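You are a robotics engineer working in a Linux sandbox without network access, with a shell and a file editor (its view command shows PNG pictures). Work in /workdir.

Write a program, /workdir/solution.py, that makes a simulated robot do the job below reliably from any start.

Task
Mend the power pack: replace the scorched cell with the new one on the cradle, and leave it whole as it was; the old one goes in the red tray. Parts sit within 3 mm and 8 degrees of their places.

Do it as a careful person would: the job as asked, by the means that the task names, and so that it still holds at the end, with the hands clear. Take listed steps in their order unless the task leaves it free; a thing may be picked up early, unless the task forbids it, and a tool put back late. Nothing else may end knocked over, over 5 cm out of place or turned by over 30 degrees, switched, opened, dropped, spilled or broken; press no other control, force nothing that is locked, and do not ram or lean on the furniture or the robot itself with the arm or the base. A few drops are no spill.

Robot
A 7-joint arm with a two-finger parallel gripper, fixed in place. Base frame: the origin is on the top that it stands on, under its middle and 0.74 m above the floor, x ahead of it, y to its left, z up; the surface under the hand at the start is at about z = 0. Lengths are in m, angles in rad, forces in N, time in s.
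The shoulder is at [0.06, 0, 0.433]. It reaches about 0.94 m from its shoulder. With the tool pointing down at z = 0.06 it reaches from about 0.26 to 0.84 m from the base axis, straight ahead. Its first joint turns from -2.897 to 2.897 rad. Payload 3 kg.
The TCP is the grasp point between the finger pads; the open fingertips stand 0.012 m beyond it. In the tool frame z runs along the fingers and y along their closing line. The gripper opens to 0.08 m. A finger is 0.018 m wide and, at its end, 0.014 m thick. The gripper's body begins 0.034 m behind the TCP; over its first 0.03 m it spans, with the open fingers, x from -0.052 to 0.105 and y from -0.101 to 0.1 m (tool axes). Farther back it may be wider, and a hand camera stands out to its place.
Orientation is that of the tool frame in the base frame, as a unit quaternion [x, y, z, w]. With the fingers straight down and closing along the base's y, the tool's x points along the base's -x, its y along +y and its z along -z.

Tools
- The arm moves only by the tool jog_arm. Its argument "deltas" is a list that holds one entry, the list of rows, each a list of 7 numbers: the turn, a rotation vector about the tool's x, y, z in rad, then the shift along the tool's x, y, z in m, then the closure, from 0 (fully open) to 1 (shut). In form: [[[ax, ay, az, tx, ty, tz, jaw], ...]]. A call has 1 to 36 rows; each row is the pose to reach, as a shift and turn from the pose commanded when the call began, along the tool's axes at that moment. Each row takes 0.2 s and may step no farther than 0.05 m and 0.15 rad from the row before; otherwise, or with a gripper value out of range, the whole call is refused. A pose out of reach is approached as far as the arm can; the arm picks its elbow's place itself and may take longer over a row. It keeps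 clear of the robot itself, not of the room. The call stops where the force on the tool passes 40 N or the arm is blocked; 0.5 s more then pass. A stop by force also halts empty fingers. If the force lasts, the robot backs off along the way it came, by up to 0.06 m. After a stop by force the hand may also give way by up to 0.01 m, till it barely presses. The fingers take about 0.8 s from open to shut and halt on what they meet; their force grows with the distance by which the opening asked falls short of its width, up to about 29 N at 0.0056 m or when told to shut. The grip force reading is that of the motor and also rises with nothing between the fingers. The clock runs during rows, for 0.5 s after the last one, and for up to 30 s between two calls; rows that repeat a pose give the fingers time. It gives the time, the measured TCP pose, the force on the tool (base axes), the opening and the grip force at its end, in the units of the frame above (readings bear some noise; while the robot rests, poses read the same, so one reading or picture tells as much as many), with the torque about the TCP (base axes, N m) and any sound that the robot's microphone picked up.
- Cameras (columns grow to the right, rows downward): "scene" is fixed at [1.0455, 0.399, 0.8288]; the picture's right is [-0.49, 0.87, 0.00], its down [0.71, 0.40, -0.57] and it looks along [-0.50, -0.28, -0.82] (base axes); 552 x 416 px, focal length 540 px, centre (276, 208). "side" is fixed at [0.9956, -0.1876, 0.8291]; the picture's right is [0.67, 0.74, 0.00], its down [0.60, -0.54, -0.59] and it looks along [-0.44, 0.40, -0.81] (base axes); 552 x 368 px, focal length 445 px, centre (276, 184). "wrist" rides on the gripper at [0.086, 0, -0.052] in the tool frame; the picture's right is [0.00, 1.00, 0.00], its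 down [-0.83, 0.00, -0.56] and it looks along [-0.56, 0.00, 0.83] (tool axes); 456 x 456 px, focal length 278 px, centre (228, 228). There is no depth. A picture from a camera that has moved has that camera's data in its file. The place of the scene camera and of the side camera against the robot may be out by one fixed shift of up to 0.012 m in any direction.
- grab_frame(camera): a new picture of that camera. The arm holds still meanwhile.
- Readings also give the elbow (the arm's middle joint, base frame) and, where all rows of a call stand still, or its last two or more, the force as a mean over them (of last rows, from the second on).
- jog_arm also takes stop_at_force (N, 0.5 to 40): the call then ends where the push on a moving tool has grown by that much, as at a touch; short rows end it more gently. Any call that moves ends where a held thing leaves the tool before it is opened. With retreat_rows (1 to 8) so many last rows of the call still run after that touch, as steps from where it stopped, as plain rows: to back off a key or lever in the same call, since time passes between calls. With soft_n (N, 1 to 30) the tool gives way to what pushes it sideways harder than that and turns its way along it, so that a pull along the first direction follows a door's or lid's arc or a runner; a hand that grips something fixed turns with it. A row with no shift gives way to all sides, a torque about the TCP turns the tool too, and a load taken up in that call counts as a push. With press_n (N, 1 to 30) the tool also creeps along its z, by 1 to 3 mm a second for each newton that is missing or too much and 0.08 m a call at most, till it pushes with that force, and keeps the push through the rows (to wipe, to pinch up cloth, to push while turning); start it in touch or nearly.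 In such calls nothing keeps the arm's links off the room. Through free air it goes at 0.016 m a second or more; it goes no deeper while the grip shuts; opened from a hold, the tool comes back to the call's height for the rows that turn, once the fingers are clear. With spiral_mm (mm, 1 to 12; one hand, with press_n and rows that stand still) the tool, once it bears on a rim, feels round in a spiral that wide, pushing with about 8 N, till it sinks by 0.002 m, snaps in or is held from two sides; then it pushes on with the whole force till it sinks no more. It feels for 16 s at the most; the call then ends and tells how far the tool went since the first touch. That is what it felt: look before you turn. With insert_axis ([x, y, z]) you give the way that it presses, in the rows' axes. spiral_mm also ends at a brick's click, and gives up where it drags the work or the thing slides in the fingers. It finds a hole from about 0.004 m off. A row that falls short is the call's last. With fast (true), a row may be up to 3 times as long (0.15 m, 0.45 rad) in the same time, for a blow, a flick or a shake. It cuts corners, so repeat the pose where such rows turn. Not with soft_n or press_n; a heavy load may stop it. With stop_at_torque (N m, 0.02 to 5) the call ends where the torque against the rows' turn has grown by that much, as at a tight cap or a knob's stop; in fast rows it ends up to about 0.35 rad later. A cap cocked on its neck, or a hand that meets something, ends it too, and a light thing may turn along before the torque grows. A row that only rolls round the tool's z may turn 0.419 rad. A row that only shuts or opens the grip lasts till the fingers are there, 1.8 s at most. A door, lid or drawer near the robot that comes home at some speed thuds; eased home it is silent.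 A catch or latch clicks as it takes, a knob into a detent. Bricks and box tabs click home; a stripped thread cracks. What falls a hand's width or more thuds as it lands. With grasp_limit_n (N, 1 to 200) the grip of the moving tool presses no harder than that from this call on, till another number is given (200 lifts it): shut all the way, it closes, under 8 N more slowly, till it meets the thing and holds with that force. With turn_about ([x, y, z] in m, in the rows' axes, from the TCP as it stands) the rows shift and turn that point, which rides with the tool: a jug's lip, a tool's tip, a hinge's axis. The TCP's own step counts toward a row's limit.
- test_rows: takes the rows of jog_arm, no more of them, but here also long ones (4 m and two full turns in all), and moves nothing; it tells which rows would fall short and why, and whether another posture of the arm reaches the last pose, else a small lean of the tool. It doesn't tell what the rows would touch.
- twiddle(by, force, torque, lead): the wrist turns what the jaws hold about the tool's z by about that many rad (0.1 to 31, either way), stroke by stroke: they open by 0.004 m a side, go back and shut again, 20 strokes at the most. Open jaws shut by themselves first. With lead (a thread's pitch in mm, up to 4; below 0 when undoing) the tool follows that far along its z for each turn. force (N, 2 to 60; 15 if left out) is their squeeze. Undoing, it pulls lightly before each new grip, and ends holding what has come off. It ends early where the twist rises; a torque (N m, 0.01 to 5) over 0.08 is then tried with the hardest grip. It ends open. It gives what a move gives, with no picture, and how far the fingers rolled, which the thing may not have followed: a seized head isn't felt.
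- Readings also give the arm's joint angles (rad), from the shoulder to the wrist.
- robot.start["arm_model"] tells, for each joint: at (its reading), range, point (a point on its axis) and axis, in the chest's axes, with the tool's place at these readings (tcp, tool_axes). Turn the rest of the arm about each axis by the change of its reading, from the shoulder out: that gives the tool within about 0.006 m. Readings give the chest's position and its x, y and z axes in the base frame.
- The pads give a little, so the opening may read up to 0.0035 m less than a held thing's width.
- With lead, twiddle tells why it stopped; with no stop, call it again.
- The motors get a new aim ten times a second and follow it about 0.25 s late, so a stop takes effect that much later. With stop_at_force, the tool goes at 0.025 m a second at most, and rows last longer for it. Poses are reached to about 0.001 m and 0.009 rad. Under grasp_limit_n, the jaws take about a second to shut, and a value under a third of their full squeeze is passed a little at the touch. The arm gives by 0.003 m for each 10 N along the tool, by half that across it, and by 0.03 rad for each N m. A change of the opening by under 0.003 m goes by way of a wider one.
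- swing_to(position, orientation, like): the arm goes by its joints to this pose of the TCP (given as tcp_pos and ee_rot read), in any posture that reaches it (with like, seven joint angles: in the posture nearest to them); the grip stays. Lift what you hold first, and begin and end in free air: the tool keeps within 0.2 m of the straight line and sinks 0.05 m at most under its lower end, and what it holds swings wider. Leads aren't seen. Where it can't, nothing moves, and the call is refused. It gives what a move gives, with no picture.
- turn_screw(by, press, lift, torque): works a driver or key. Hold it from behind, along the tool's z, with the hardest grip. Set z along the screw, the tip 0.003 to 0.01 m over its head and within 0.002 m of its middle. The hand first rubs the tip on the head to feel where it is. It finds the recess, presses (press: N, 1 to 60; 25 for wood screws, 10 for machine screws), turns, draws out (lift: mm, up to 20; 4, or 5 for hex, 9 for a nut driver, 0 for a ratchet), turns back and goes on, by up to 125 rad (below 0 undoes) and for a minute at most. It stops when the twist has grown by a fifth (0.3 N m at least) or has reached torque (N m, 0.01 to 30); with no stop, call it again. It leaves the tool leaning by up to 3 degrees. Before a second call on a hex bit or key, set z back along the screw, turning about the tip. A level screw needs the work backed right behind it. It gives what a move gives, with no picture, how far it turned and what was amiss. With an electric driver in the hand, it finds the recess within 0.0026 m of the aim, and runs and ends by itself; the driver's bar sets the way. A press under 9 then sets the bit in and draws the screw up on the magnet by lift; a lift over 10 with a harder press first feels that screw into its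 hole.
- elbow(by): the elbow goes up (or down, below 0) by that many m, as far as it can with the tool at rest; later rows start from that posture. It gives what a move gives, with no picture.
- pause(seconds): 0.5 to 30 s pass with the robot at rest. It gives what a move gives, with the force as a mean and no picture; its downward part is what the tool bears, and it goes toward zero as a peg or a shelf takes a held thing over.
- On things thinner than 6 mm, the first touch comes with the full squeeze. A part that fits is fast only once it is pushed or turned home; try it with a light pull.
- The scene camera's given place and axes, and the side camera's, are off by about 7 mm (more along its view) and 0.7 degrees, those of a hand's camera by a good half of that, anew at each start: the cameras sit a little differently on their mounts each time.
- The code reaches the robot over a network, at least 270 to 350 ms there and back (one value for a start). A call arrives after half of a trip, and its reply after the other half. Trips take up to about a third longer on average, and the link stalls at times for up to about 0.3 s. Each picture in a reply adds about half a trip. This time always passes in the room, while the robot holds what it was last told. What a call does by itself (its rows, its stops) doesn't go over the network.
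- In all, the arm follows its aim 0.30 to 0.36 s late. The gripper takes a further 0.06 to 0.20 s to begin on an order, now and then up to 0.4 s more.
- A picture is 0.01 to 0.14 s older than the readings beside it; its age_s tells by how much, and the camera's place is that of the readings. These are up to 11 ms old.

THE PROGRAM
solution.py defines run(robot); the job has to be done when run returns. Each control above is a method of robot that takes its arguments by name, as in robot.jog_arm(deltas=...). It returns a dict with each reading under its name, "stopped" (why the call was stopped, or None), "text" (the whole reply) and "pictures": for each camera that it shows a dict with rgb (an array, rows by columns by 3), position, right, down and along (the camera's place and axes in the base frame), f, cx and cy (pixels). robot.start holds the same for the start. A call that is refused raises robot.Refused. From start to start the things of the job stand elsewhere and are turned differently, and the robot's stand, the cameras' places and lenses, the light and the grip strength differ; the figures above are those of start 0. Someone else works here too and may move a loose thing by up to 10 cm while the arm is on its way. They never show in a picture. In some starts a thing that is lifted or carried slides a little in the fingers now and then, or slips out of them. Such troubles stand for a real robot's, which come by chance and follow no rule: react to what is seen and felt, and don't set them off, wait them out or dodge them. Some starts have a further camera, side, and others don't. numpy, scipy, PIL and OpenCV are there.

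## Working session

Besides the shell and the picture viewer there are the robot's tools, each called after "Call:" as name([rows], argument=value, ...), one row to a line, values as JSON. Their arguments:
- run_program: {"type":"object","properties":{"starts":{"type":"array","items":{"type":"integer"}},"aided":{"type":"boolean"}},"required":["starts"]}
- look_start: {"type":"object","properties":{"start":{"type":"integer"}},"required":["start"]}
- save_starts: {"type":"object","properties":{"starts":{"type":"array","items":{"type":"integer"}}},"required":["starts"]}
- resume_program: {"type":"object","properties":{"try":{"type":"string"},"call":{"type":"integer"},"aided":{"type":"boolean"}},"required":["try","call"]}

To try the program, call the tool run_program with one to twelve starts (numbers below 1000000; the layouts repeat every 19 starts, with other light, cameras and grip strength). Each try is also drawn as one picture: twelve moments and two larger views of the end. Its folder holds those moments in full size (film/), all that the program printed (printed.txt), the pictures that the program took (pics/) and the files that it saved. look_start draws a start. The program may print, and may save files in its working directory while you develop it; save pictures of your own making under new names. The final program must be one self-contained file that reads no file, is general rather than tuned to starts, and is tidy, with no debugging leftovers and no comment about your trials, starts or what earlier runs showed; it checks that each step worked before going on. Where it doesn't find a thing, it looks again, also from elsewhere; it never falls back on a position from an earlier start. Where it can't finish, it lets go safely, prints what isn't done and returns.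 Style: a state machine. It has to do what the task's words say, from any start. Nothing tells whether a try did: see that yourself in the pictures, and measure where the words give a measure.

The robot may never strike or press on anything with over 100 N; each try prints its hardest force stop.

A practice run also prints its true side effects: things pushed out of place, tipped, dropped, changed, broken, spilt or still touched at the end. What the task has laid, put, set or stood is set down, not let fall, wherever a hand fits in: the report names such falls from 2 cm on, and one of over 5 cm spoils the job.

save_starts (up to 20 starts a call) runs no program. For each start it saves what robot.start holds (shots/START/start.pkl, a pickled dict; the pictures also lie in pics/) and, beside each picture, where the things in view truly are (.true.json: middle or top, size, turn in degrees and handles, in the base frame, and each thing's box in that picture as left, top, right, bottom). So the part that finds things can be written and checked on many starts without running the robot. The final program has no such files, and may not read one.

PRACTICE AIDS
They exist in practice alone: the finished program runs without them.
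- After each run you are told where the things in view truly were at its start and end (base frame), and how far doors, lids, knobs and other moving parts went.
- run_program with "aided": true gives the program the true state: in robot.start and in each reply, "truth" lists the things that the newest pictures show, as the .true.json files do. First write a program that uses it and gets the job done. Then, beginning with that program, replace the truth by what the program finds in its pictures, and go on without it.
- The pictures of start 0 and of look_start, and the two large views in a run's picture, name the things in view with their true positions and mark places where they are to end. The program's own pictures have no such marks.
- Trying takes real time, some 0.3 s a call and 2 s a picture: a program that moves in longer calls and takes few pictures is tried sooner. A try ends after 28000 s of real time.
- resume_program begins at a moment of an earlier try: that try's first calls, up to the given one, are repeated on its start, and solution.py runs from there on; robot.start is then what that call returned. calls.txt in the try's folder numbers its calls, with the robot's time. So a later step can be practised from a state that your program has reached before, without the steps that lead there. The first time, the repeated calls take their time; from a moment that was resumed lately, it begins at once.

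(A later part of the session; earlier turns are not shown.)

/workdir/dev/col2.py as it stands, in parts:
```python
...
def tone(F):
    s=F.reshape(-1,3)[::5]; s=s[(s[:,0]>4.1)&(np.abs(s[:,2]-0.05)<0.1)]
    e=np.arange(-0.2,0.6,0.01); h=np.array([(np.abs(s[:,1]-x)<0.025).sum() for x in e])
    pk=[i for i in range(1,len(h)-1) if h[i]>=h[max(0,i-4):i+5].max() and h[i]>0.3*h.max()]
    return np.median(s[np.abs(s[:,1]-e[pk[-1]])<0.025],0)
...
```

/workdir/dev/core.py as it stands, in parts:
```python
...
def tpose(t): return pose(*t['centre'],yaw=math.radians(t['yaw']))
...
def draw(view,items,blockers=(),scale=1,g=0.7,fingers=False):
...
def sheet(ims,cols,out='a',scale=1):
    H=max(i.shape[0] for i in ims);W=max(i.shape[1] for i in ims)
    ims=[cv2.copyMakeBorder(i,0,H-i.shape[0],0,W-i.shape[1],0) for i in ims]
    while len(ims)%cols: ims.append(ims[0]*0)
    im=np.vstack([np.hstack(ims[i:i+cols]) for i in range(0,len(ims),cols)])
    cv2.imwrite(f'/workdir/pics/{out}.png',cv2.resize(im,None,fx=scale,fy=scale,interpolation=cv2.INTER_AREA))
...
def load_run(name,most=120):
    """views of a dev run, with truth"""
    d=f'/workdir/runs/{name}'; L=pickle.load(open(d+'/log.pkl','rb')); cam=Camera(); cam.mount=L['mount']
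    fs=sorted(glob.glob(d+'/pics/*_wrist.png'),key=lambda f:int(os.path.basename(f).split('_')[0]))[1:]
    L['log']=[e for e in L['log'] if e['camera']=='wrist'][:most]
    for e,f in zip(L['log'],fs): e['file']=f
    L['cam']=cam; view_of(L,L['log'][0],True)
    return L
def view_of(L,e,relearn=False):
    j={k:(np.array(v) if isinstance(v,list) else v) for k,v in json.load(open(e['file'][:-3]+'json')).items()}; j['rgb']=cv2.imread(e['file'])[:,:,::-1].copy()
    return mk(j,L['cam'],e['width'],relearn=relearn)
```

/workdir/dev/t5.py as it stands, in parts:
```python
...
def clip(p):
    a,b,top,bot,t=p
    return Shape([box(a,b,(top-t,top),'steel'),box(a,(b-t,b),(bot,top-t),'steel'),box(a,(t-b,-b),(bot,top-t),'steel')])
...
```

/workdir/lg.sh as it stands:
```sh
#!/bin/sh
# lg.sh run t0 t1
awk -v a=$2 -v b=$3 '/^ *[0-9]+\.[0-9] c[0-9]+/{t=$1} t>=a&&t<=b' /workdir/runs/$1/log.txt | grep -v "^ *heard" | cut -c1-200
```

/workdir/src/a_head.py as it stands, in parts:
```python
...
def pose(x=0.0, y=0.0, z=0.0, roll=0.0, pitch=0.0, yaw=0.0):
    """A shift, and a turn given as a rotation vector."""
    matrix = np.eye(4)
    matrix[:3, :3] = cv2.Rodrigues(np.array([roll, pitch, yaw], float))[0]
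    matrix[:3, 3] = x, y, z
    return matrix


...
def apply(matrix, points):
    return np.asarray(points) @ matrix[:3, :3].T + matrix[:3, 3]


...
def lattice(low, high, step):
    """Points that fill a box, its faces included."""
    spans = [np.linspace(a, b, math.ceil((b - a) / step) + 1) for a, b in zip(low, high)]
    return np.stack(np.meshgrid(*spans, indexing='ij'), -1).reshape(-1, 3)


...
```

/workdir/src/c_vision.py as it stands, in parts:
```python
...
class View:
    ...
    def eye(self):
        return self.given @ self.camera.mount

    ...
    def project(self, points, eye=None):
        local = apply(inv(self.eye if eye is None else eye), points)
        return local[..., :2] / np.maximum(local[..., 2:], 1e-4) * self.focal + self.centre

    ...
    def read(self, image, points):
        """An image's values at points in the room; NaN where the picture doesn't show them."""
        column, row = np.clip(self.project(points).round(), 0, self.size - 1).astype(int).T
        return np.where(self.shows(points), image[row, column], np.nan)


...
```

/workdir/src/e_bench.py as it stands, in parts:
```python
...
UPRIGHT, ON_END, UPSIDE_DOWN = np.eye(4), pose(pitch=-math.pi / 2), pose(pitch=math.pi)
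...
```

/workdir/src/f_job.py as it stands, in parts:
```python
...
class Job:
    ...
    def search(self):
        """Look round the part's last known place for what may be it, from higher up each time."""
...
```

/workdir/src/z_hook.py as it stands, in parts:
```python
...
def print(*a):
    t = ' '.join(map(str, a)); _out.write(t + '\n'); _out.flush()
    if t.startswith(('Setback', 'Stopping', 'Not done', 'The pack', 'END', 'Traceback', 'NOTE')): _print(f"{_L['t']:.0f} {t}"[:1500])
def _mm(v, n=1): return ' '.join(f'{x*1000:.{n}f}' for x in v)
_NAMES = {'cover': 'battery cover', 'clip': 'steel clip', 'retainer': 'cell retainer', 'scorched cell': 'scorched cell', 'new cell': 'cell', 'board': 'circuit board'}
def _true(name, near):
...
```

```bash
cd /workdir; ./lg.sh 037_start50 128 520 | cut -c1-170 | grep -v "^      q \|test_rows"
```

```text
 135.8 c67 lift retainer aside
      fit#20 0.72 moved[-0.1 -1.0 -0.9 1.4 -15.8 5.8] (0.0 -1.4 43.1 | 3 -15 4) true-est[0.6 0.4 2.0 yaw -0.2 tilt 0]
 137.2 c69 carry retainer aside
      STOP call 70 t 141.2: stopped in row 10: the held thing left the tool; the commanded pose is now the measured one w 0.0002
Setback: the part left the fingers.
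 141.2 c70 recover retainer aside
 142.6 c71 search retainer aside
      last (75.7 -62.7 32.8 | -2 -2 1)
      leads (24.7 -53.8 0.0 | 0 0 1) (87.4 153.3 0.0 | 0 0 3038) (-74.3 -50.9 0.0 | 0 0 1) (114.7 -50.6 0.0 | 0 0 1) (75.7 -62.7 4.5 | 0 0 1)
 154.6 c77 identify retainer aside
      fit#26 0.88 moved[-6.7 2.4 5.1 74.0 1.6 -7.4] (17.9 -51.4 9.6 | 74 2 -6) true-est[0.4 0.2 -3.5 yaw 0.3 tilt 180]
      fit#26 0.88 moved[6.8 -2.4 5.1 -74.9 -1.4 -7.4] (17.9 -51.4 9.6 | 2 -117 3133) true-est[-0.4 -0.2 -3.5 yaw -179.7 tilt 180]
      fit#26 0.82 moved[-15.3 -6.4 -7.2 -85.0 -7.2 -2.7] (9.4 -46.6 5.9 | 1486 -2 -7) true-est[9.0 -4.5 0.1 yaw 0.3 tilt 180]
      fit#26 0.87 moved[15.3 -6.4 7.2 85.5 -7.3 2.8] (9.4 -46.6 5.9 | 10 2313 2123) true-est[-8.9 4.5 0.2 yaw -179.7 tilt 180]
      fit#26 0.98 moved[-6.7 -2.4 4.9 73.9 -1.5 7.4] (17.9 -51.4 9.6 | -3068 9 2) true-est[0.4 0.2 -3.5 yaw 0.3 tilt 180]
      fit#26 0.91 moved[-13.7 2.3 4.9 -81.8 2.1 7.2] (38.4 -51.5 9.6 | -9 -3137 -128) true-est[20.0 -0.2 -3.5 yaw -179.7 tilt 180]
NOTE retainer lies (17.7 -50.0 6.0 | 0 0 -0) tilt 180 [0.0, 0.013] -> next_step true-est[0.4 0.2 -3.5 yaw 0.3 tilt 180]
 171.1 c84 identify board aside
 188.8 c91 search board aside
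      last (17.9 -50.7 0.1 | -3068 9 2)
      leads (23.7 -92.7 0.0 | 0 0 223) (-12.4 -101.5 0.0 | 0 0 223) (70.7 -264.0 0.0 | 0 0 -6) (59.7 -86.9 0.0 | 0 0 146) (17.9 -50.7 5.0 | 0 0 -6)
 205.7 c98 identify board aside
      fit#35 0.88 moved[-0.7 -1.4 2.3 4.8 7.2 1.6] (23.3 -94.2 7.3 | 4 8 224) true-est[-0.0 -0.0 -2.3 yaw 0.1 tilt 0]
      fit#35 0.88 moved[0.7 1.4 2.3 -4.5 -7.3 1.6] (23.3 -94.2 7.3 | -11 5 -2917) true-est[0.0 0.0 -2.3 yaw -179.9 tilt 0]
      fit#35 0.74 moved[-18.1 1.4 5.7 2.0 -5.2 -1.8] (6.4 -98.0 -0.7 | -3120 -352 8) true-est[17.3 -0.1 5.7 yaw 0.1 tilt 0]
      fit#35 0.85 moved[7.8 -1.4 5.8 -0.7 6.8 -1.7] (16.4 -95.8 -0.8 | 351 -3115 0) true-est[-7.0 0.1 5.8 yaw -179.9 tilt 0]
NOTE board lies (22.6 -93.1 5.0 | 0 0 227) tilt 0 [0.0, 0.01] -> next_step true-est[-0.0 -0.0 0.0 yaw 0.1 tilt 0]
 222.2 c105 locate board aside
      fit#36 0.76 moved[0.1 -0.1 0.0 0.0 0.0 -2.2] (23.4 -94.3 5.0 | 0 0 222) true-est[-0.2 0.1 0.0 yaw 0.3 tilt 0]
 229.1 c107 grasp board aside
      held 24.2 -0.0 -7.3 -0.0 0.0 0.0 w 0.0148
 237.9 c111 lift board aside
      fit#37 0.78 moved[0.3 -0.5 1.3 -1.5 5.7 0.1] (23.7 -94.5 34.5 | -4 7 218) true-est[-0.4 0.3 -1.5 yaw 0.5 tilt 0]
 239.5 c113 carry board aside
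 248.0 c115 set_down board aside
      fit#38 0.78 moved[-0.0 -0.0 -0.1 -1.3 -2.0 0.4] (-239.5 -218.7 26.6 | -7 -1 5) true-est[0.4 0.8 -1.5 yaw -0.3 tilt 0]
      touch 3 at -0.0 -0.3 13.6 from goal
 255.5 c120 locate retainer aside
 255.5 c120 nudge retainer aside
Setback: the retainer lay too close to something.
 265.6 c123 recover retainer aside
 267.0 c124 identify retainer aside
      fit#41 0.77 moved[11.5 0.8 5.4 31.2 1.9 11.3] (22.4 -86.0 9.9 | 31 2 5) 
      fit#41 0.77 moved[10.2 -0.5 5.5 -23.7 -1.8 11.2] (0.7 -86.1 10.0 | -3 37 -3136) 
      fit#41 0.82 moved[-16.3 -6.4 -5.2 -113.8 11.1 1.1] (-5.4 -81.4 5.9 | 1457 3 5) 
      fit#41 0.89 moved[-4.0 -6.4 5.5 115.2 10.7 -1.9] (14.9 -81.3 5.8 | 7 -2344 -2088) 
      fit#41 0.89 moved[1.1 -0.7 -1.8 34.2 -0.7 -11.1] (11.9 -86.0 9.8 | -3107 -8 1) 
      fit#41 0.86 moved[-11.5 0.8 -1.9 -31.9 1.8 -11.3] (22.3 -86.0 9.9 | 8 -3140 -50) 
 279.4 c130 locate retainer aside
      fit#42 0.98 moved[-1.6 0.2 0.0 0.0 -0.0 0.4] (10.3 -86.2 8.0 | 3142 7 0) 
 286.5 c132 grasp retainer aside
      held -0.3 -0.0 -7.7 -3141.6 0.0 -1.2 w 0.0235
 293.8 c135 lift retainer aside
      fit#43 0.94 moved[-0.1 0.8 0.2 0.1 0.1 1.1] (10.5 -86.1 31.2 | 3139 9 1) true-est[2.1 1.1 -1.2 yaw -0.4 tilt 180]
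 295.5 c137 carry retainer aside
 299.5 c138 set_down retainer aside
      fit#44 0.94 moved[0.0 -0.0 0.1 -0.0 0.6 -0.2] (99.8 -100.8 27.6 | -3139 2 -7) true-est[2.6 0.8 -1.6 yaw 0.1 tilt 180]
      touch 3 at 0.3 -0.2 11.7 from goal
 306.7 c143 tip retainer aside
      touch 3 at 0.0 0.9 2.2 from goal
Setback: the retainer had fallen over.
 318.9 c148 recover retainer aside
 322.1 c150 identify retainer aside
      fit#47 0.90 moved[1.9 0.7 1.8 12.0 1.7 -0.3] (102.2 -81.6 13.0 | 1583 1 0) true-est[0.3 -1.3 -1.0 yaw -0.0 tilt 90]
      fit#47 0.89 moved[-1.8 0.7 -1.8 -11.9 1.7 0.1] (102.1 -81.7 13.0 | 0 -2208 -2234) true-est[-0.3 1.3 -1.0 yaw 180.0 tilt 90]
 346.2 c164 locate retainer aside
      fit#48 0.94 moved[-1.6 0.0 0.4 0.0 -0.6 -0.0] (100.6 -82.1 12.2 | 1571 -0 -0) true-est[1.9 -0.9 -0.2 yaw -0.0 tilt 90]
 353.9 c166 grasp retainer aside
Setback: the fingers did not close on the retainer.
 379.9 c180 recover retainer aside
 381.4 c181 identify retainer aside
 393.3 c187 search retainer aside
      last (100.6 -82.1 12.2 | 1571 -0 -0)
      leads (115.6 130.9 0.0 | 0 0 3037) (229.6 34.9 0.0 | 0 0 2408) (-79.4 -196.1 0.0 | 0 0 2094) (100.6 -82.1 4.5 | 0 0 -0)
 411.2 c194 identify retainer aside
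 426.5 c200 identify retainer aside
 444.8 c207 identify retainer aside
 464.2 c214 identify retainer aside
 480.8 c220 search retainer aside
      last (100.6 -82.1 4.5 | 0 0 -0)
      leads (298.6 34.9 0.0 | 0 0 2618) (97.6 166.9 0.0 | 0 0 -0) (211.6 85.9 0.0 | 0 0 2618) (286.6 52.9 0.0 | 0 0 2618) (187.6 109.9 0.0 | 0 0 2618) (370.6 -1.1 0.0 | 0
 499.6 c227 identify retainer aside
      fit#72 0.85 moved[-2.5 -7.2 7.2 158.4 0.9 16.1] (304.4 39.9 11.7 | 55 208 2627) true-est[-0.3 -0.2 -3.7 yaw -179.9 tilt 171]
      fit#72 0.81 moved[-5.8 7.0 7.4 -160.7 -0.2 16.4] (297.1 43.9 11.9 | -157 42 -506) true-est[8.6 0.3 -4.0 yaw 0.0 tilt 171]
      fit#72 0.83 moved[9.8 4.2 8.1 189.8 16.5 -3.4] (294.2 46.8 16.4 | 551 2132 1761) true-est[-12.5 0.9 -8.5 yaw -180.0 tilt 171]
      fit#72 0.78 moved[4.4 -0.5 -3.3 163.9 16.3 -6.5] (304.0 35.6 11.7 | 1695 -435 -376) true-est[-1.5 4.1 -3.8 yaw 0.0 tilt 171]
      fit#72 0.93 moved[10.2 6.9 -3.9 160.7 0.1 -16.5] (293.3 46.0 11.9 | -775 -2992 240) true-est[-13.0 -0.3 -4.0 yaw -180.0 tilt 171]
      fit#72 0.96 moved[2.5 -7.1 -3.8 -170.3 1.0 -16.0] (304.3 39.8 11.8 | 2881 -747 -64) true-est[0.3 0.3 -3.8 yaw 0.1 tilt 171]
NOTE retainer lies (304.1 41.1 8.0 | 0 0 -507) tilt 171 [0.0, 0.016] -> next_step true-est[0.3 0.3 -3.8 yaw 0.1 tilt 171]
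 513.9 c233 locate retainer aside
      fit#73 0.71 moved[0.5 -0.4 -0.1 -0.0 0.2 -0.9] (304.9 39.9 11.8 | 2881 -746 -64) true-est[-0.2 -0.1 -3.8 yaw 0.0 tilt 171]
```

```bash
cd /workdir; ./lg.sh 037_start50 346 394 | cut -c1-220; awk '$2>352 && $2<396' runs/037_start50/calls.txt | tr '\n' ';'; ls runs/037_start50/pics | sed -n 48,58p; ./lg.sh 037_start50 520 930 | cut -c1-150 | grep -v "^      q \|test_rows\|fit#"
```

```text
 346.2 c164 locate retainer aside
      test_rows short None
      q jog_arm [0.83, 0.46, -0.11, 2.71, 2.11, 0.06, -2.17] elbow [0.21, 0.15, 0.68]
      fit#48 0.94 moved[-1.6 0.0 0.4 0.0 -0.6 -0.0] (100.6 -82.1 12.2 | 1571 -0 -0) true-est[1.9 -0.9 -0.2 yaw -0.0 tilt 90]
 353.9 c166 grasp retainer aside
      test_rows short None
      q jog_arm [0.5, 0.3, 0.2, 2.86, 1.42, -0.06, -1.52] elbow [0.2, 0.1, 0.71]
      q swing_to [0.56, 0.07, 0.16, 2.92, 1.25, 0.0, -1.34] elbow [0.14, 0.07, 0.74]
      q swing_to [0.54, -0.11, 0.14, 2.91, 0.98, 0.14, -1.14] elbow [0.09, 0.03, 0.75]
      q swing_to [0.45, -0.26, 0.18, 2.81, 0.66, 0.41, -0.96] elbow [0.05, 0.01, 0.76]
      q swing_to [0.5, -0.35, 0.12, 2.68, 0.39, 0.65, -0.75] elbow [0.03, -0.01, 0.76]
      q swing_to [0.55, -0.32, 0.1, 2.63, 0.27, 0.74, -0.57] elbow [0.03, -0.0, 0.76]
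      q swing_to [0.61, -0.3, 0.06, 2.58, 0.17, 0.79, -0.38] elbow [0.05, -0.0, 0.76]
      q swing_to [0.65, -0.28, 0.05, 2.54, 0.08, 0.85, -0.19] elbow [0.05, -0.0, 0.76]
      q swing_to [0.71, -0.25, 0.02, 2.5, 0.01, 0.89, -0.01] elbow [0.06, 0.0, 0.76]
Setback: the fingers did not close on the retainer.
 379.9 c180 recover retainer aside
 381.4 c181 identify retainer aside
 393.3 c187 search retainer aside
      last (100.6 -82.1 12.2 | 1571 -0 -0)
      leads (115.6 130.9 0.0 | 0 0 3037) (229.6 34.9 0.0 | 0 0 2408) (-79.4 -196.1 0.0 | 0 0 2094) (100.6 -82.1 4.5 | 0 0 -0)
168 353.9 s jog_arm;169 354.2 s grab_frame;170 355.1 s test_rows;171 356.9 s jog_arm;172 358.4 s swing_to;173 360.0 s swing_to;174 361.7 s swing_to;175 363.3 s swing_to;176 364.8 s swing_to;177 366.3 s swing_to;178 367.8 s swing_to;179 369.3 s swing_to;180 373.4 s jog_arm;181 374.6 s jog_arm;182 375.8 s jog_arm;183 377.9 s jog_arm;184 379.9 s jog_arm;185 381.4 s jog_arm;186 384.5 s jog_arm;187 384.9 s grab_frame;188 388.9 s jog_arm;189 389.2 s grab_frame;190 393.3 s jog_arm;191 393.6 s grab_frame;094_wrist.png
097_wrist.json
097_wrist.png
100_wrist.json
100_wrist.png
103_wrist.json
103_wrist.png
106_wrist.json
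106_wrist.png
108_wrist.json
108_wrist.png
 523.0 c236 grasp retainer aside
      held 0.0 -0.0 -7.8 3141.6 -0.0 -1.7 w 0.0233
 547.3 c248 lift retainer aside
 549.7 c250 carry retainer aside
 555.5 c251 set_down retainer aside
      touch 3 at -0.4 0.8 11.6 from goal
 562.8 c256 tip retainer aside
      touch 3 at -0.2 0.1 2.1 from goal
Setback: the retainer had fallen over.
 592.7 c272 recover retainer aside
 595.9 c274 identify retainer aside
 607.8 c280 locate retainer aside
 615.5 c282 grasp retainer aside
      held -0.5 -0.0 -7.4 3141.6 -0.0 -3.6 w 0.0235
 642.7 c297 lift retainer aside
 644.1 c299 carry retainer aside
 647.5 c300 set_down retainer aside
      touch 3 at 0.1 -0.5 6.1 from goal
 655.2 c305 tip retainer aside
Setback: the retainer had fallen over.
 666.1 c309 recover retainer aside
 669.3 c311 identify retainer aside
 681.2 c317 locate retainer aside
 689.0 c319 grasp retainer aside
      held 0.2 -0.0 -8.4 3141.6 0.0 0.5 w 0.0233
 712.0 c331 lift retainer aside
 713.6 c333 carry retainer aside
 716.9 c334 set_down retainer aside
      touch 3 at 0.4 0.2 11.6 from goal
 724.4 c339 tip retainer aside
      touch 3 at -0.5 0.8 2.2 from goal
Setback: the retainer had fallen over.
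 736.3 c344 recover retainer aside
 739.6 c346 identify retainer aside
 751.4 c352 locate retainer aside
 758.5 c354 grasp retainer aside
Setback: the fingers did not close on the retainer.
 785.8 c369 recover retainer aside
 787.2 c370 identify retainer aside
 799.2 c376 search retainer aside
      last (101.9 -82.4 12.2 | 1571 -1 -1)
      leads (117.0 130.6 0.0 | 0 0 2984) (218.9 10.5 0.0 | 0 0 2565) (-78.2 -199.3 0.0 | 0 0 2041) (101.9 -82.4 4.5 | 0 0 -1)
 816.8 c383 identify retainer aside
 832.2 c389 identify retainer aside
 849.6 c396 identify retainer aside
 868.5 c403 identify retainer aside
 884.2 c409 search retainer aside
      last (101.9 -82.4 4.5 | 0 0 -1)
      leads (194.9 -22.5 0.0 | 0 0 994) (87.0 166.6 0.0 | 0 0 -1) (246.0 64.5 0.0 | 0 0 1047) (140.9 -100.4 0.0 | 0 0 994) (101.9 -82.4 4.5 | 0 0 -1)
 901.9 c416 identify retainer aside
NOTE retainer lies (193.8 -19.6 13.0 | -0 -0 -2130) tilt 40 [0.0, 0.025] -> next_step true-est[1.8 -1.8 7.6 yaw 179.9 tilt 40]
 916.7 c422 locate retainer aside
 916.7 c422 nudge retainer aside
Stopping: the fingers can neither get round the retainer nor move it.
 916.7 c422 give_up retainer aside
Not done: the scorched cell is not in its tray; the new cell is not in its seat; the retainer is not in its seat; the board is not in its seat; the cl
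END t 923.9 calls 424 pics 115 setbacks 8
```

View /workdir/runs/037_start50/film.png

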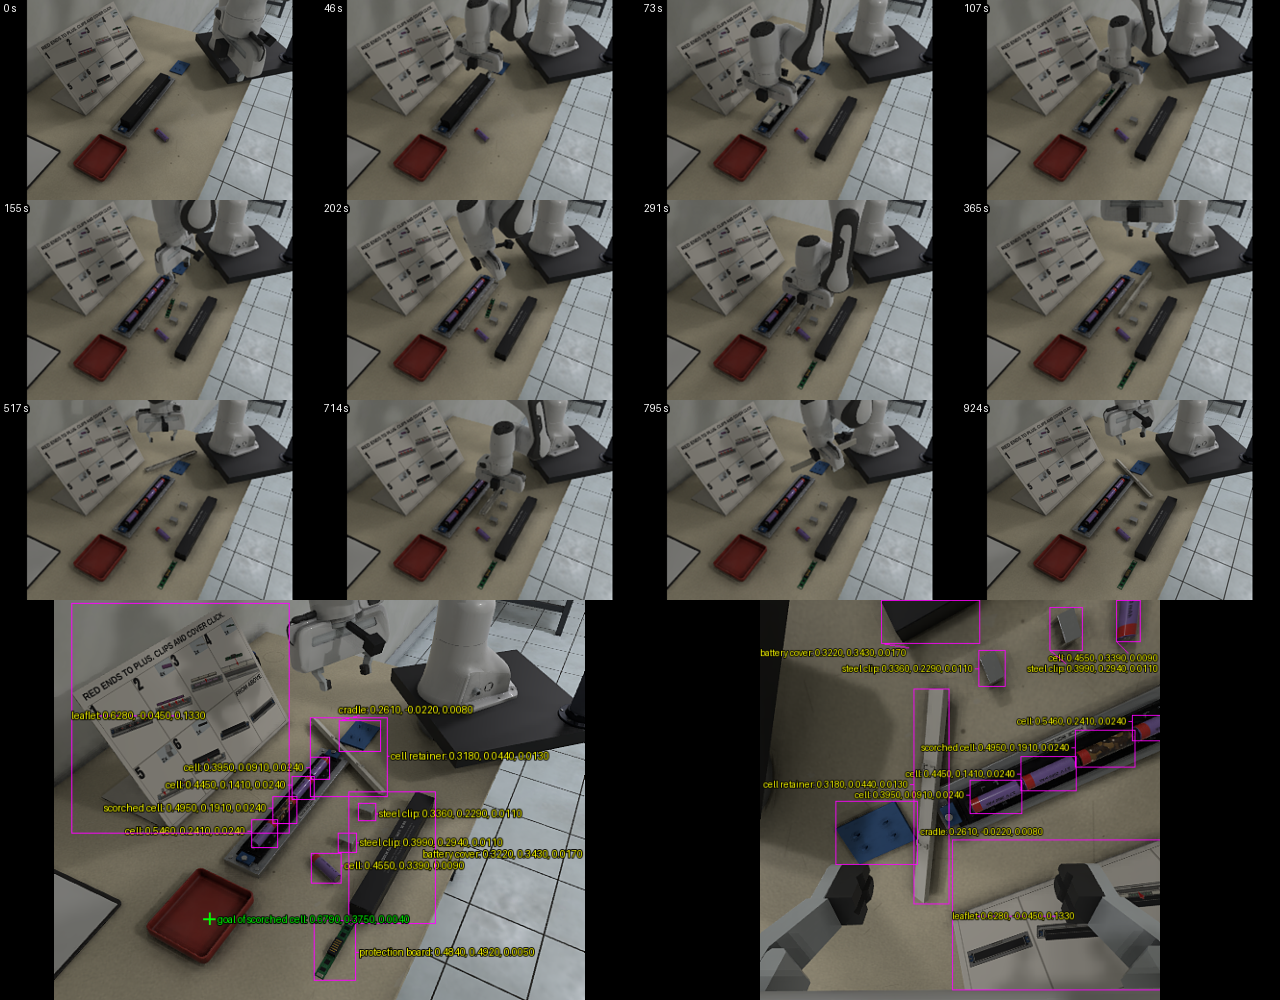

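```bash
cd /workdir/dev; cat > f1.py <<'E'
from core import *
def crop(v,place,half=0.1,size=330):
    c=v.project(place[:3,3][None])[0]; d=norm(v.eye[:3,3]-place[:3,3]); r=half/d*v.focal
    M=np.array([[size/2/r,0,size/2-c[0]*size/2/r],[0,size/2/r,size/2-c[1]*size/2/r]])
    im=cv2.warpAffine(v.rgb[:,:,::-1].copy(),M,(size,size),flags=cv2.INTER_CUBIC)
    return (255*np.clip(im/np.percentile(im,99),0,1)**0.6).astype('u1')
ims=[]
for run,name,ns in (('037_start53','battery cover',(58,59,60,61)),('037_start53','battery cover',(71,72,73,74)),('037_start50','cell retainer',(24,25,26,42)),('037_start50','cell retainer',(45,46,47,48))):
    L=load_run(run)
    for n in ns:
        e=L['log'][n-1]; v=view_of(L,e); t=[t for k in (n-1,n,n-2,n+1) for t in L['log'][k]['truth'] if t['name']==name][0]
        im=crop(v,tpose(t),0.08); cv2.putText(im,f"{n} tilt {t['tilt']}",(3,14),0,0.5,(0,255,255),1); ims.append(im)
sheet(ims,4)
E
python3 f1.py
```

```text
(no output)
```

View /workdir/pics/a.png

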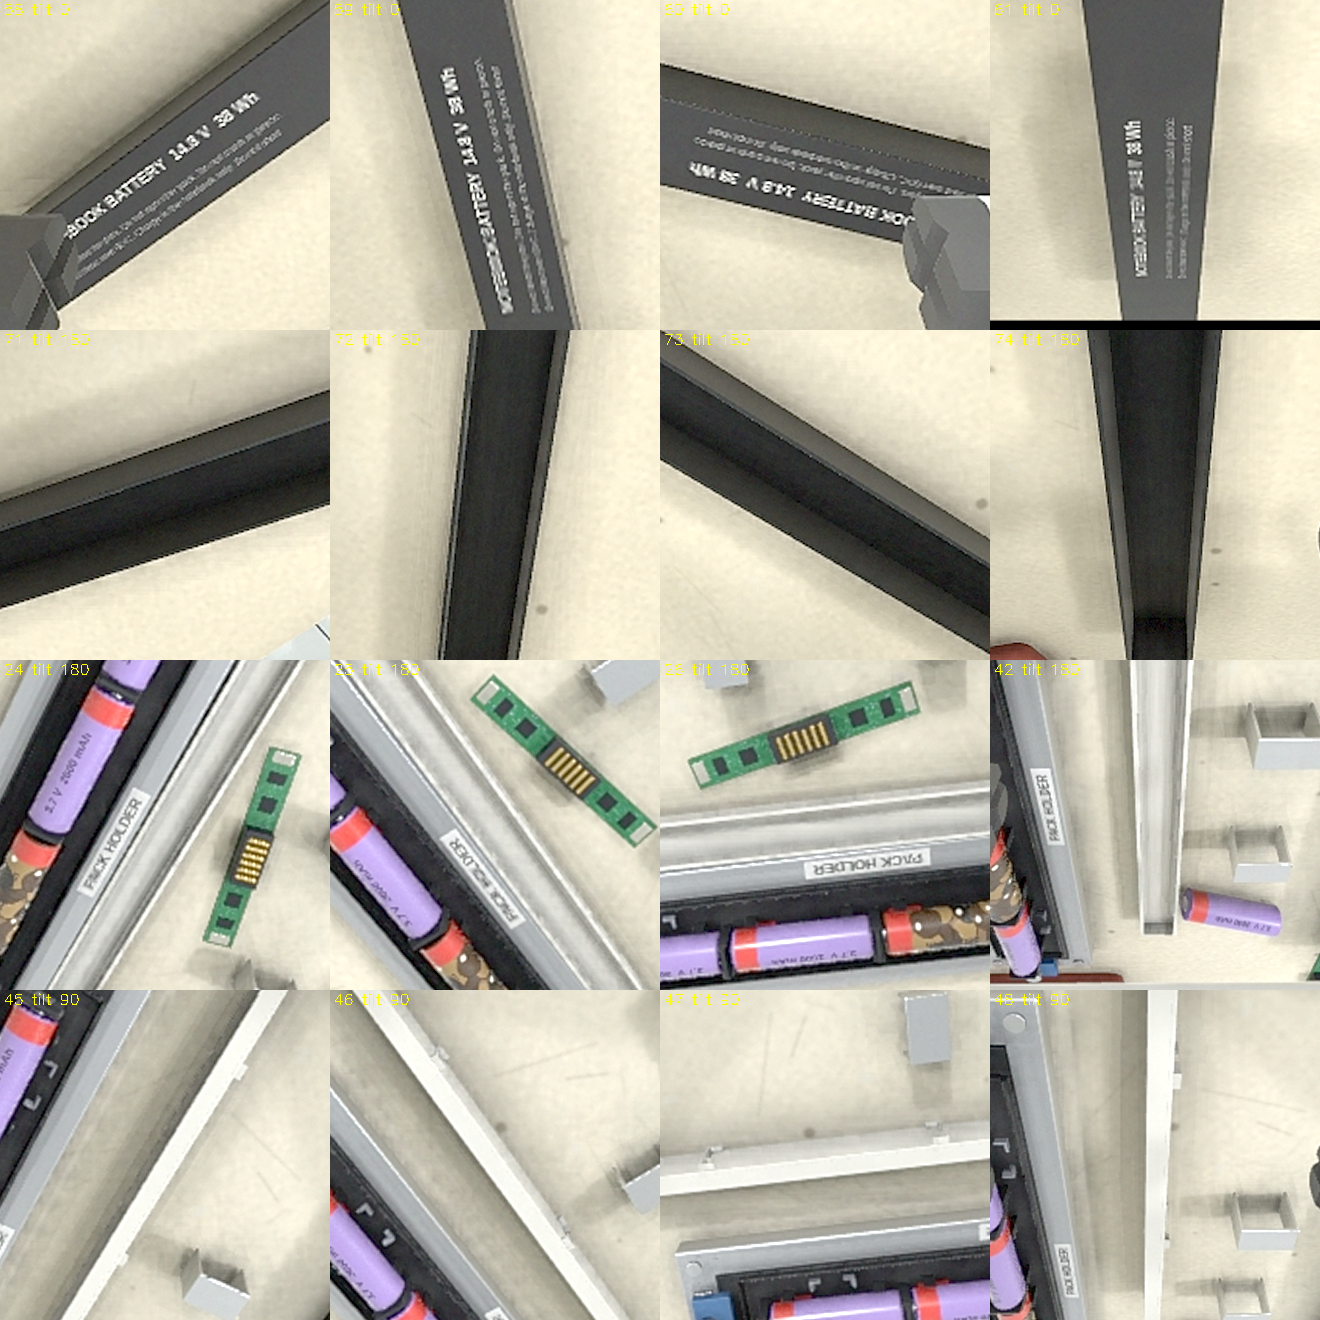

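```bash
cd /workdir/dev; python3 - <<'E'
from core import *
L=load_run('037_start50')
ims=[]
for n in (48,49,50,51):
    e=L['log'][n-1]; v=view_of(L,e); ims.append(draw(v,[])); print(e['width'],[t for t in e['truth'] if 'retainer' in t['name']])
sheet(ims,4,scale=0.75)
E
```

```text
0.08 [{'name': 'cell retainer', 'centre': [0.339, 0.153, 0.012], 'size': [0.294, 0.024, 0.013], 'yaw': -135.0, 'tilt': 90, 'foot_top_z': [0.0, 0.024]}]
0.0796 [{'name': 'cell retainer', 'centre': [0.368, 0.101, 0.159], 'size': [0.294, 0.024, 0.013], 'yaw': -106.0, 'tilt': 90, 'foot_top_z': [0.105, 0.214]}]
0.0796 [{'name': 'cell retainer', 'centre': [0.308, 0.106, 0.158], 'size': [0.294, 0.024, 0.013], 'yaw': -167.0, 'tilt': 90, 'foot_top_z': [0.104, 0.213]}]
0.0796 [{'name': 'cell retainer', 'centre': [0.284, 0.161, 0.158], 'size': [0.294, 0.024, 0.013], 'yaw': 132.0, 'tilt': 90, 'foot_top_z': [0.103, 0.213]}]
```

View /workdir/pics/a.png

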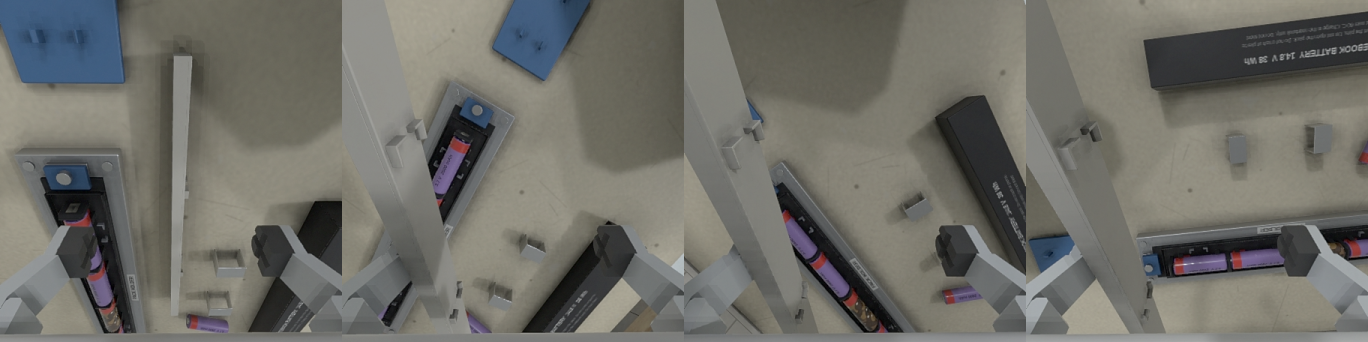

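```bash
cd /workdir; python3 - <<'E'
import glob,re,collections,numpy as np
D=collections.defaultdict(list)
for f in glob.glob('runs/0[23][2-7]_start*/log.txt'):
    if not re.search('/(022|023|033|037)',f): continue
    st=None;k=0
    for l in open(f):
        m=re.match(r' *[\d.]+ c\d+ (\w+) (.*?) (aside|seat|tray)',l)
        if m: st=m.groups();k=0;continue
        m=re.match(r' +fit#\d+ ([\d.]+) .*true-est\[(\S+) (\S+) (\S+) yaw (\S+) tilt (\d+)',l)
        if m and st and st[0] in('locate','verify','lift'):
            k+=1
            if k==1 and abs(float(m[2]))<3 and abs(float(m[3]))<3: D[st].append((float(m[1]),float(m[4])))
for k in sorted(D): v=np.array(D[k]);print(k,len(v),np.percentile(v[:,0],[0,5,25,50]).round(2),'dz',np.percentile(v[:,1],[5,50,95]).round(1))
E
```

```text
('lift', 'board', 'aside') 1 [0.78 0.78 0.78 0.78] dz [-1.5 -1.5 -1.5]
('lift', 'clip', 'aside') 104 [0.56 0.59 0.81 0.87] dz [-1.7 -1.  -0.3]
('lift', 'clip', 'seat') 211 [0.44 0.52 0.58 0.61] dz [-1.7 -0.9  0.3]
('lift', 'cover', 'aside') 59 [0.84 0.93 0.98 0.99] dz [-1.4 -0.7  0.1]
('lift', 'cover', 'seat') 81 [0.85 0.95 0.98 0.99] dz [-1.4 -0.7  0.1]
('lift', 'new cell', 'aside') 32 [0.85 0.88 0.94 0.95] dz [-1.5 -1.1 -0.2]
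('lift', 'new cell', 'seat') 56 [0.82 0.83 0.86 0.89] dz [-1.4 -0.7 -0.1]
('lift', 'retainer', 'aside') 49 [0.67 0.68 0.74 0.77] dz [-1.2 -0.1  2.1]
('lift', 'retainer', 'seat') 45 [0.69 0.71 0.73 0.75] dz [-0.6  0.9  2. ]
('lift', 'scorched cell', 'tray') 44 [0.89 0.92 0.93 0.95] dz [-2.  -1.2 -0.3]
('locate', 'board', 'aside') 1 [0.76 0.76 0.76 0.76] dz [0. 0. 0.]
('locate', 'clip', 'aside') 92 [0.72 0.78 0.83 0.85] dz [-0.3  0.5  0.6]
('locate', 'clip', 'seat') 208 [0.7  0.71 0.73 0.76] dz [-0.7 -0.6 -0.4]
('locate', 'cover', 'aside') 46 [0.93 0.97 0.99 0.99] dz [-0.6  0.   0.1]
('locate', 'cover', 'seat') 52 [0.96 0.99 1.   1.  ] dz [-0.2 -0.   0.1]
('locate', 'new cell', 'seat') 59 [0.83 0.93 0.94 0.95] dz [-1.1 -0.5 -0.3]
('locate', 'retainer', 'aside') 48 [0.71 0.82 0.84 0.85] dz [-0.1  1.5  1.6]
('locate', 'retainer', 'seat') 44 [0.75 0.8  0.82 0.83] dz [0.8 1.4 1.6]
('locate', 'scorched cell', 'tray') 46 [0.79 0.82 0.84 0.85] dz [-1.3 -0.   0.1]
('verify', 'clip', 'seat') 80 [0.72 0.74 0.82 0.84] dz [-1.9 -0.8  0.2]
('verify', 'cover', 'seat') 37 [0.99 0.99 0.99 0.99] dz [-0.2  0.2  0.7]
('verify', 'new cell', 'seat') 42 [0.81 0.82 0.86 0.88] dz [-2.6 -1.6 -0.4]
('verify', 'retainer', 'seat') 43 [0.85 0.87 0.88 0.9 ] dz [-1.5 -0.5  0.9]
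```

```bash
cd /workdir/dev; cat > f2.py <<'E'
from core import *
patch=lattice((-0.045,-0.013,0.017),(0.045,0.013,0.017),0.001)
for run in ('037_start53','032_start48','033_start52','037_start52','037_start62','037_start76'):
    try: L=load_run(run,75)
    except Exception as e: continue
    for e in L['log']:
        t=[t for t in e['truth'] or [] if t['name']=='battery cover']
        if not t or e['state'] in('lift','insert','set_down') or (run!='032_start48' and run!='037_start53' and e['n']>9) or (run=='037_start53' and e['n']<57): continue
        t=t[0]; v=view_of(L,e); P=pose(*t['centre']+L['offset'],yaw=math.radians(t['yaw']))
        out=[]
        for face in ([UPRIGHT] if t['tilt']!=90 else [pose(roll=math.pi/2),pose(roll=-math.pi/2)]):
            pl=P@face; eye=(inv(pl)@v.eye)[:3,3]-(0,0,0.017); c=eye[2]/norm(eye)
            l=v.read(v.tone[...,0],apply(pl,patch)); l=l[np.isfinite(l)]
            if len(l)>500 and c>0.1: out.append(f'cos {c:.2f} d {norm(eye):.2f} med {np.median(l):.2f} p97-50 {np.percentile(l,97)-np.median(l):.2f}')
        if out: print(run,e['n'],t['tilt'],*out)
E
python3 f2.py
```

```text
037_start53 57 0 cos 0.52 d 0.21 med -1.25 p97-50 1.11
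037_start53 58 0 cos 0.79 d 0.26 med -1.23 p97-50 1.06
037_start53 59 0 cos 0.74 d 0.27 med -1.27 p97-50 1.03
037_start53 60 0 cos 0.79 d 0.26 med -1.37 p97-50 1.13
037_start53 61 0 cos 0.41 d 0.26 med -1.14 p97-50 0.73
037_start53 65 180 cos 0.75 d 0.27 med -2.31 p97-50 0.29
037_start53 66 180 cos 0.77 d 0.26 med -2.12 p97-50 0.44
037_start53 67 180 cos 0.88 d 0.23 med -2.19 p97-50 0.49
037_start53 68 180 cos 0.75 d 0.27 med -2.31 p97-50 0.28
037_start53 69 180 cos 0.77 d 0.26 med -2.13 p97-50 0.44
037_start53 70 180 cos 0.87 d 0.23 med -2.19 p97-50 0.51
037_start53 71 180 cos 0.88 d 0.23 med -2.26 p97-50 0.18
037_start53 72 180 cos 0.89 d 0.23 med -2.11 p97-50 0.11
037_start53 73 180 cos 0.89 d 0.23 med -2.25 p97-50 0.32
037_start53 74 180 cos 0.54 d 0.20 med -2.09 p97-50 0.12
032_start48 4 90 cos 0.36 d 0.24 med -2.50 p97-50 0.07
032_start48 6 90 cos 0.26 d 0.24 med -1.13 p97-50 0.61
032_start48 8 0 cos 0.87 d 0.24 med -1.06 p97-50 0.88
032_start48 9 0 cos 0.88 d 0.23 med -1.33 p97-50 1.08
032_start48 10 0 cos 0.90 d 0.23 med -1.40 p97-50 1.15
032_start48 12 180 cos 0.82 d 0.25 med -2.58 p97-50 0.40
032_start48 13 180 cos 0.87 d 0.24 med -2.25 p97-50 0.29
032_start48 14 180 cos 0.93 d 0.22 med -2.25 p97-50 0.55
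037_start52 1 0 cos 0.89 d 0.49 med -1.21 p97-50 0.78
037_start52 2 0 cos 0.93 d 0.47 med -1.24 p97-50 0.76
037_start52 3 0 cos 0.88 d 0.49 med -0.90 p97-50 0.63
037_start52 4 0 cos 0.86 d 0.51 med -1.15 p97-50 0.70
037_start52 5 0 cos 0.88 d 0.30 med -1.26 p97-50 0.88
037_start52 6 0 cos 0.70 d 0.23 med -1.26 p97-50 0.91
037_start52 7 0 cos 0.73 d 0.22 med -1.20 p97-50 0.93
037_start52 9 0 cos 0.54 d 0.23 med -1.26 p97-50 0.88
037_start62 1 0 cos 0.87 d 0.48 med -1.06 p97-50 0.79
037_start62 2 0 cos 0.92 d 0.45 med -1.04 p97-50 0.75
037_start62 4 0 cos 0.85 d 0.49 med -1.18 p97-50 0.79
037_start62 5 0 cos 0.88 d 0.28 med -1.11 p97-50 0.98
037_start62 6 0 cos 0.70 d 0.21 med -1.13 p97-50 0.95
037_start62 7 0 cos 0.72 d 0.21 med -1.07 p97-50 0.97
037_start62 9 0 cos 0.50 d 0.22 med -1.18 p97-50 0.96
037_start76 1 0 cos 0.88 d 0.48 med -1.29 p97-50 0.89
037_start76 2 0 cos 0.92 d 0.46 med -1.24 p97-50 0.84
037_start76 3 0 cos 0.87 d 0.49 med -0.94 p97-50 0.67
037_start76 4 0 cos 0.84 d 0.50 med -1.05 p97-50 0.81
037_start76 5 0 cos 0.88 d 0.29 med -1.23 p97-50 0.97
037_start76 6 0 cos 0.71 d 0.22 med -1.36 p97-50 1.08
037_start76 7 0 cos 0.73 d 0.21 med -1.28 p97-50 1.10
037_start76 9 0 cos 0.50 d 0.22 med -1.38 p97-50 0.96
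```

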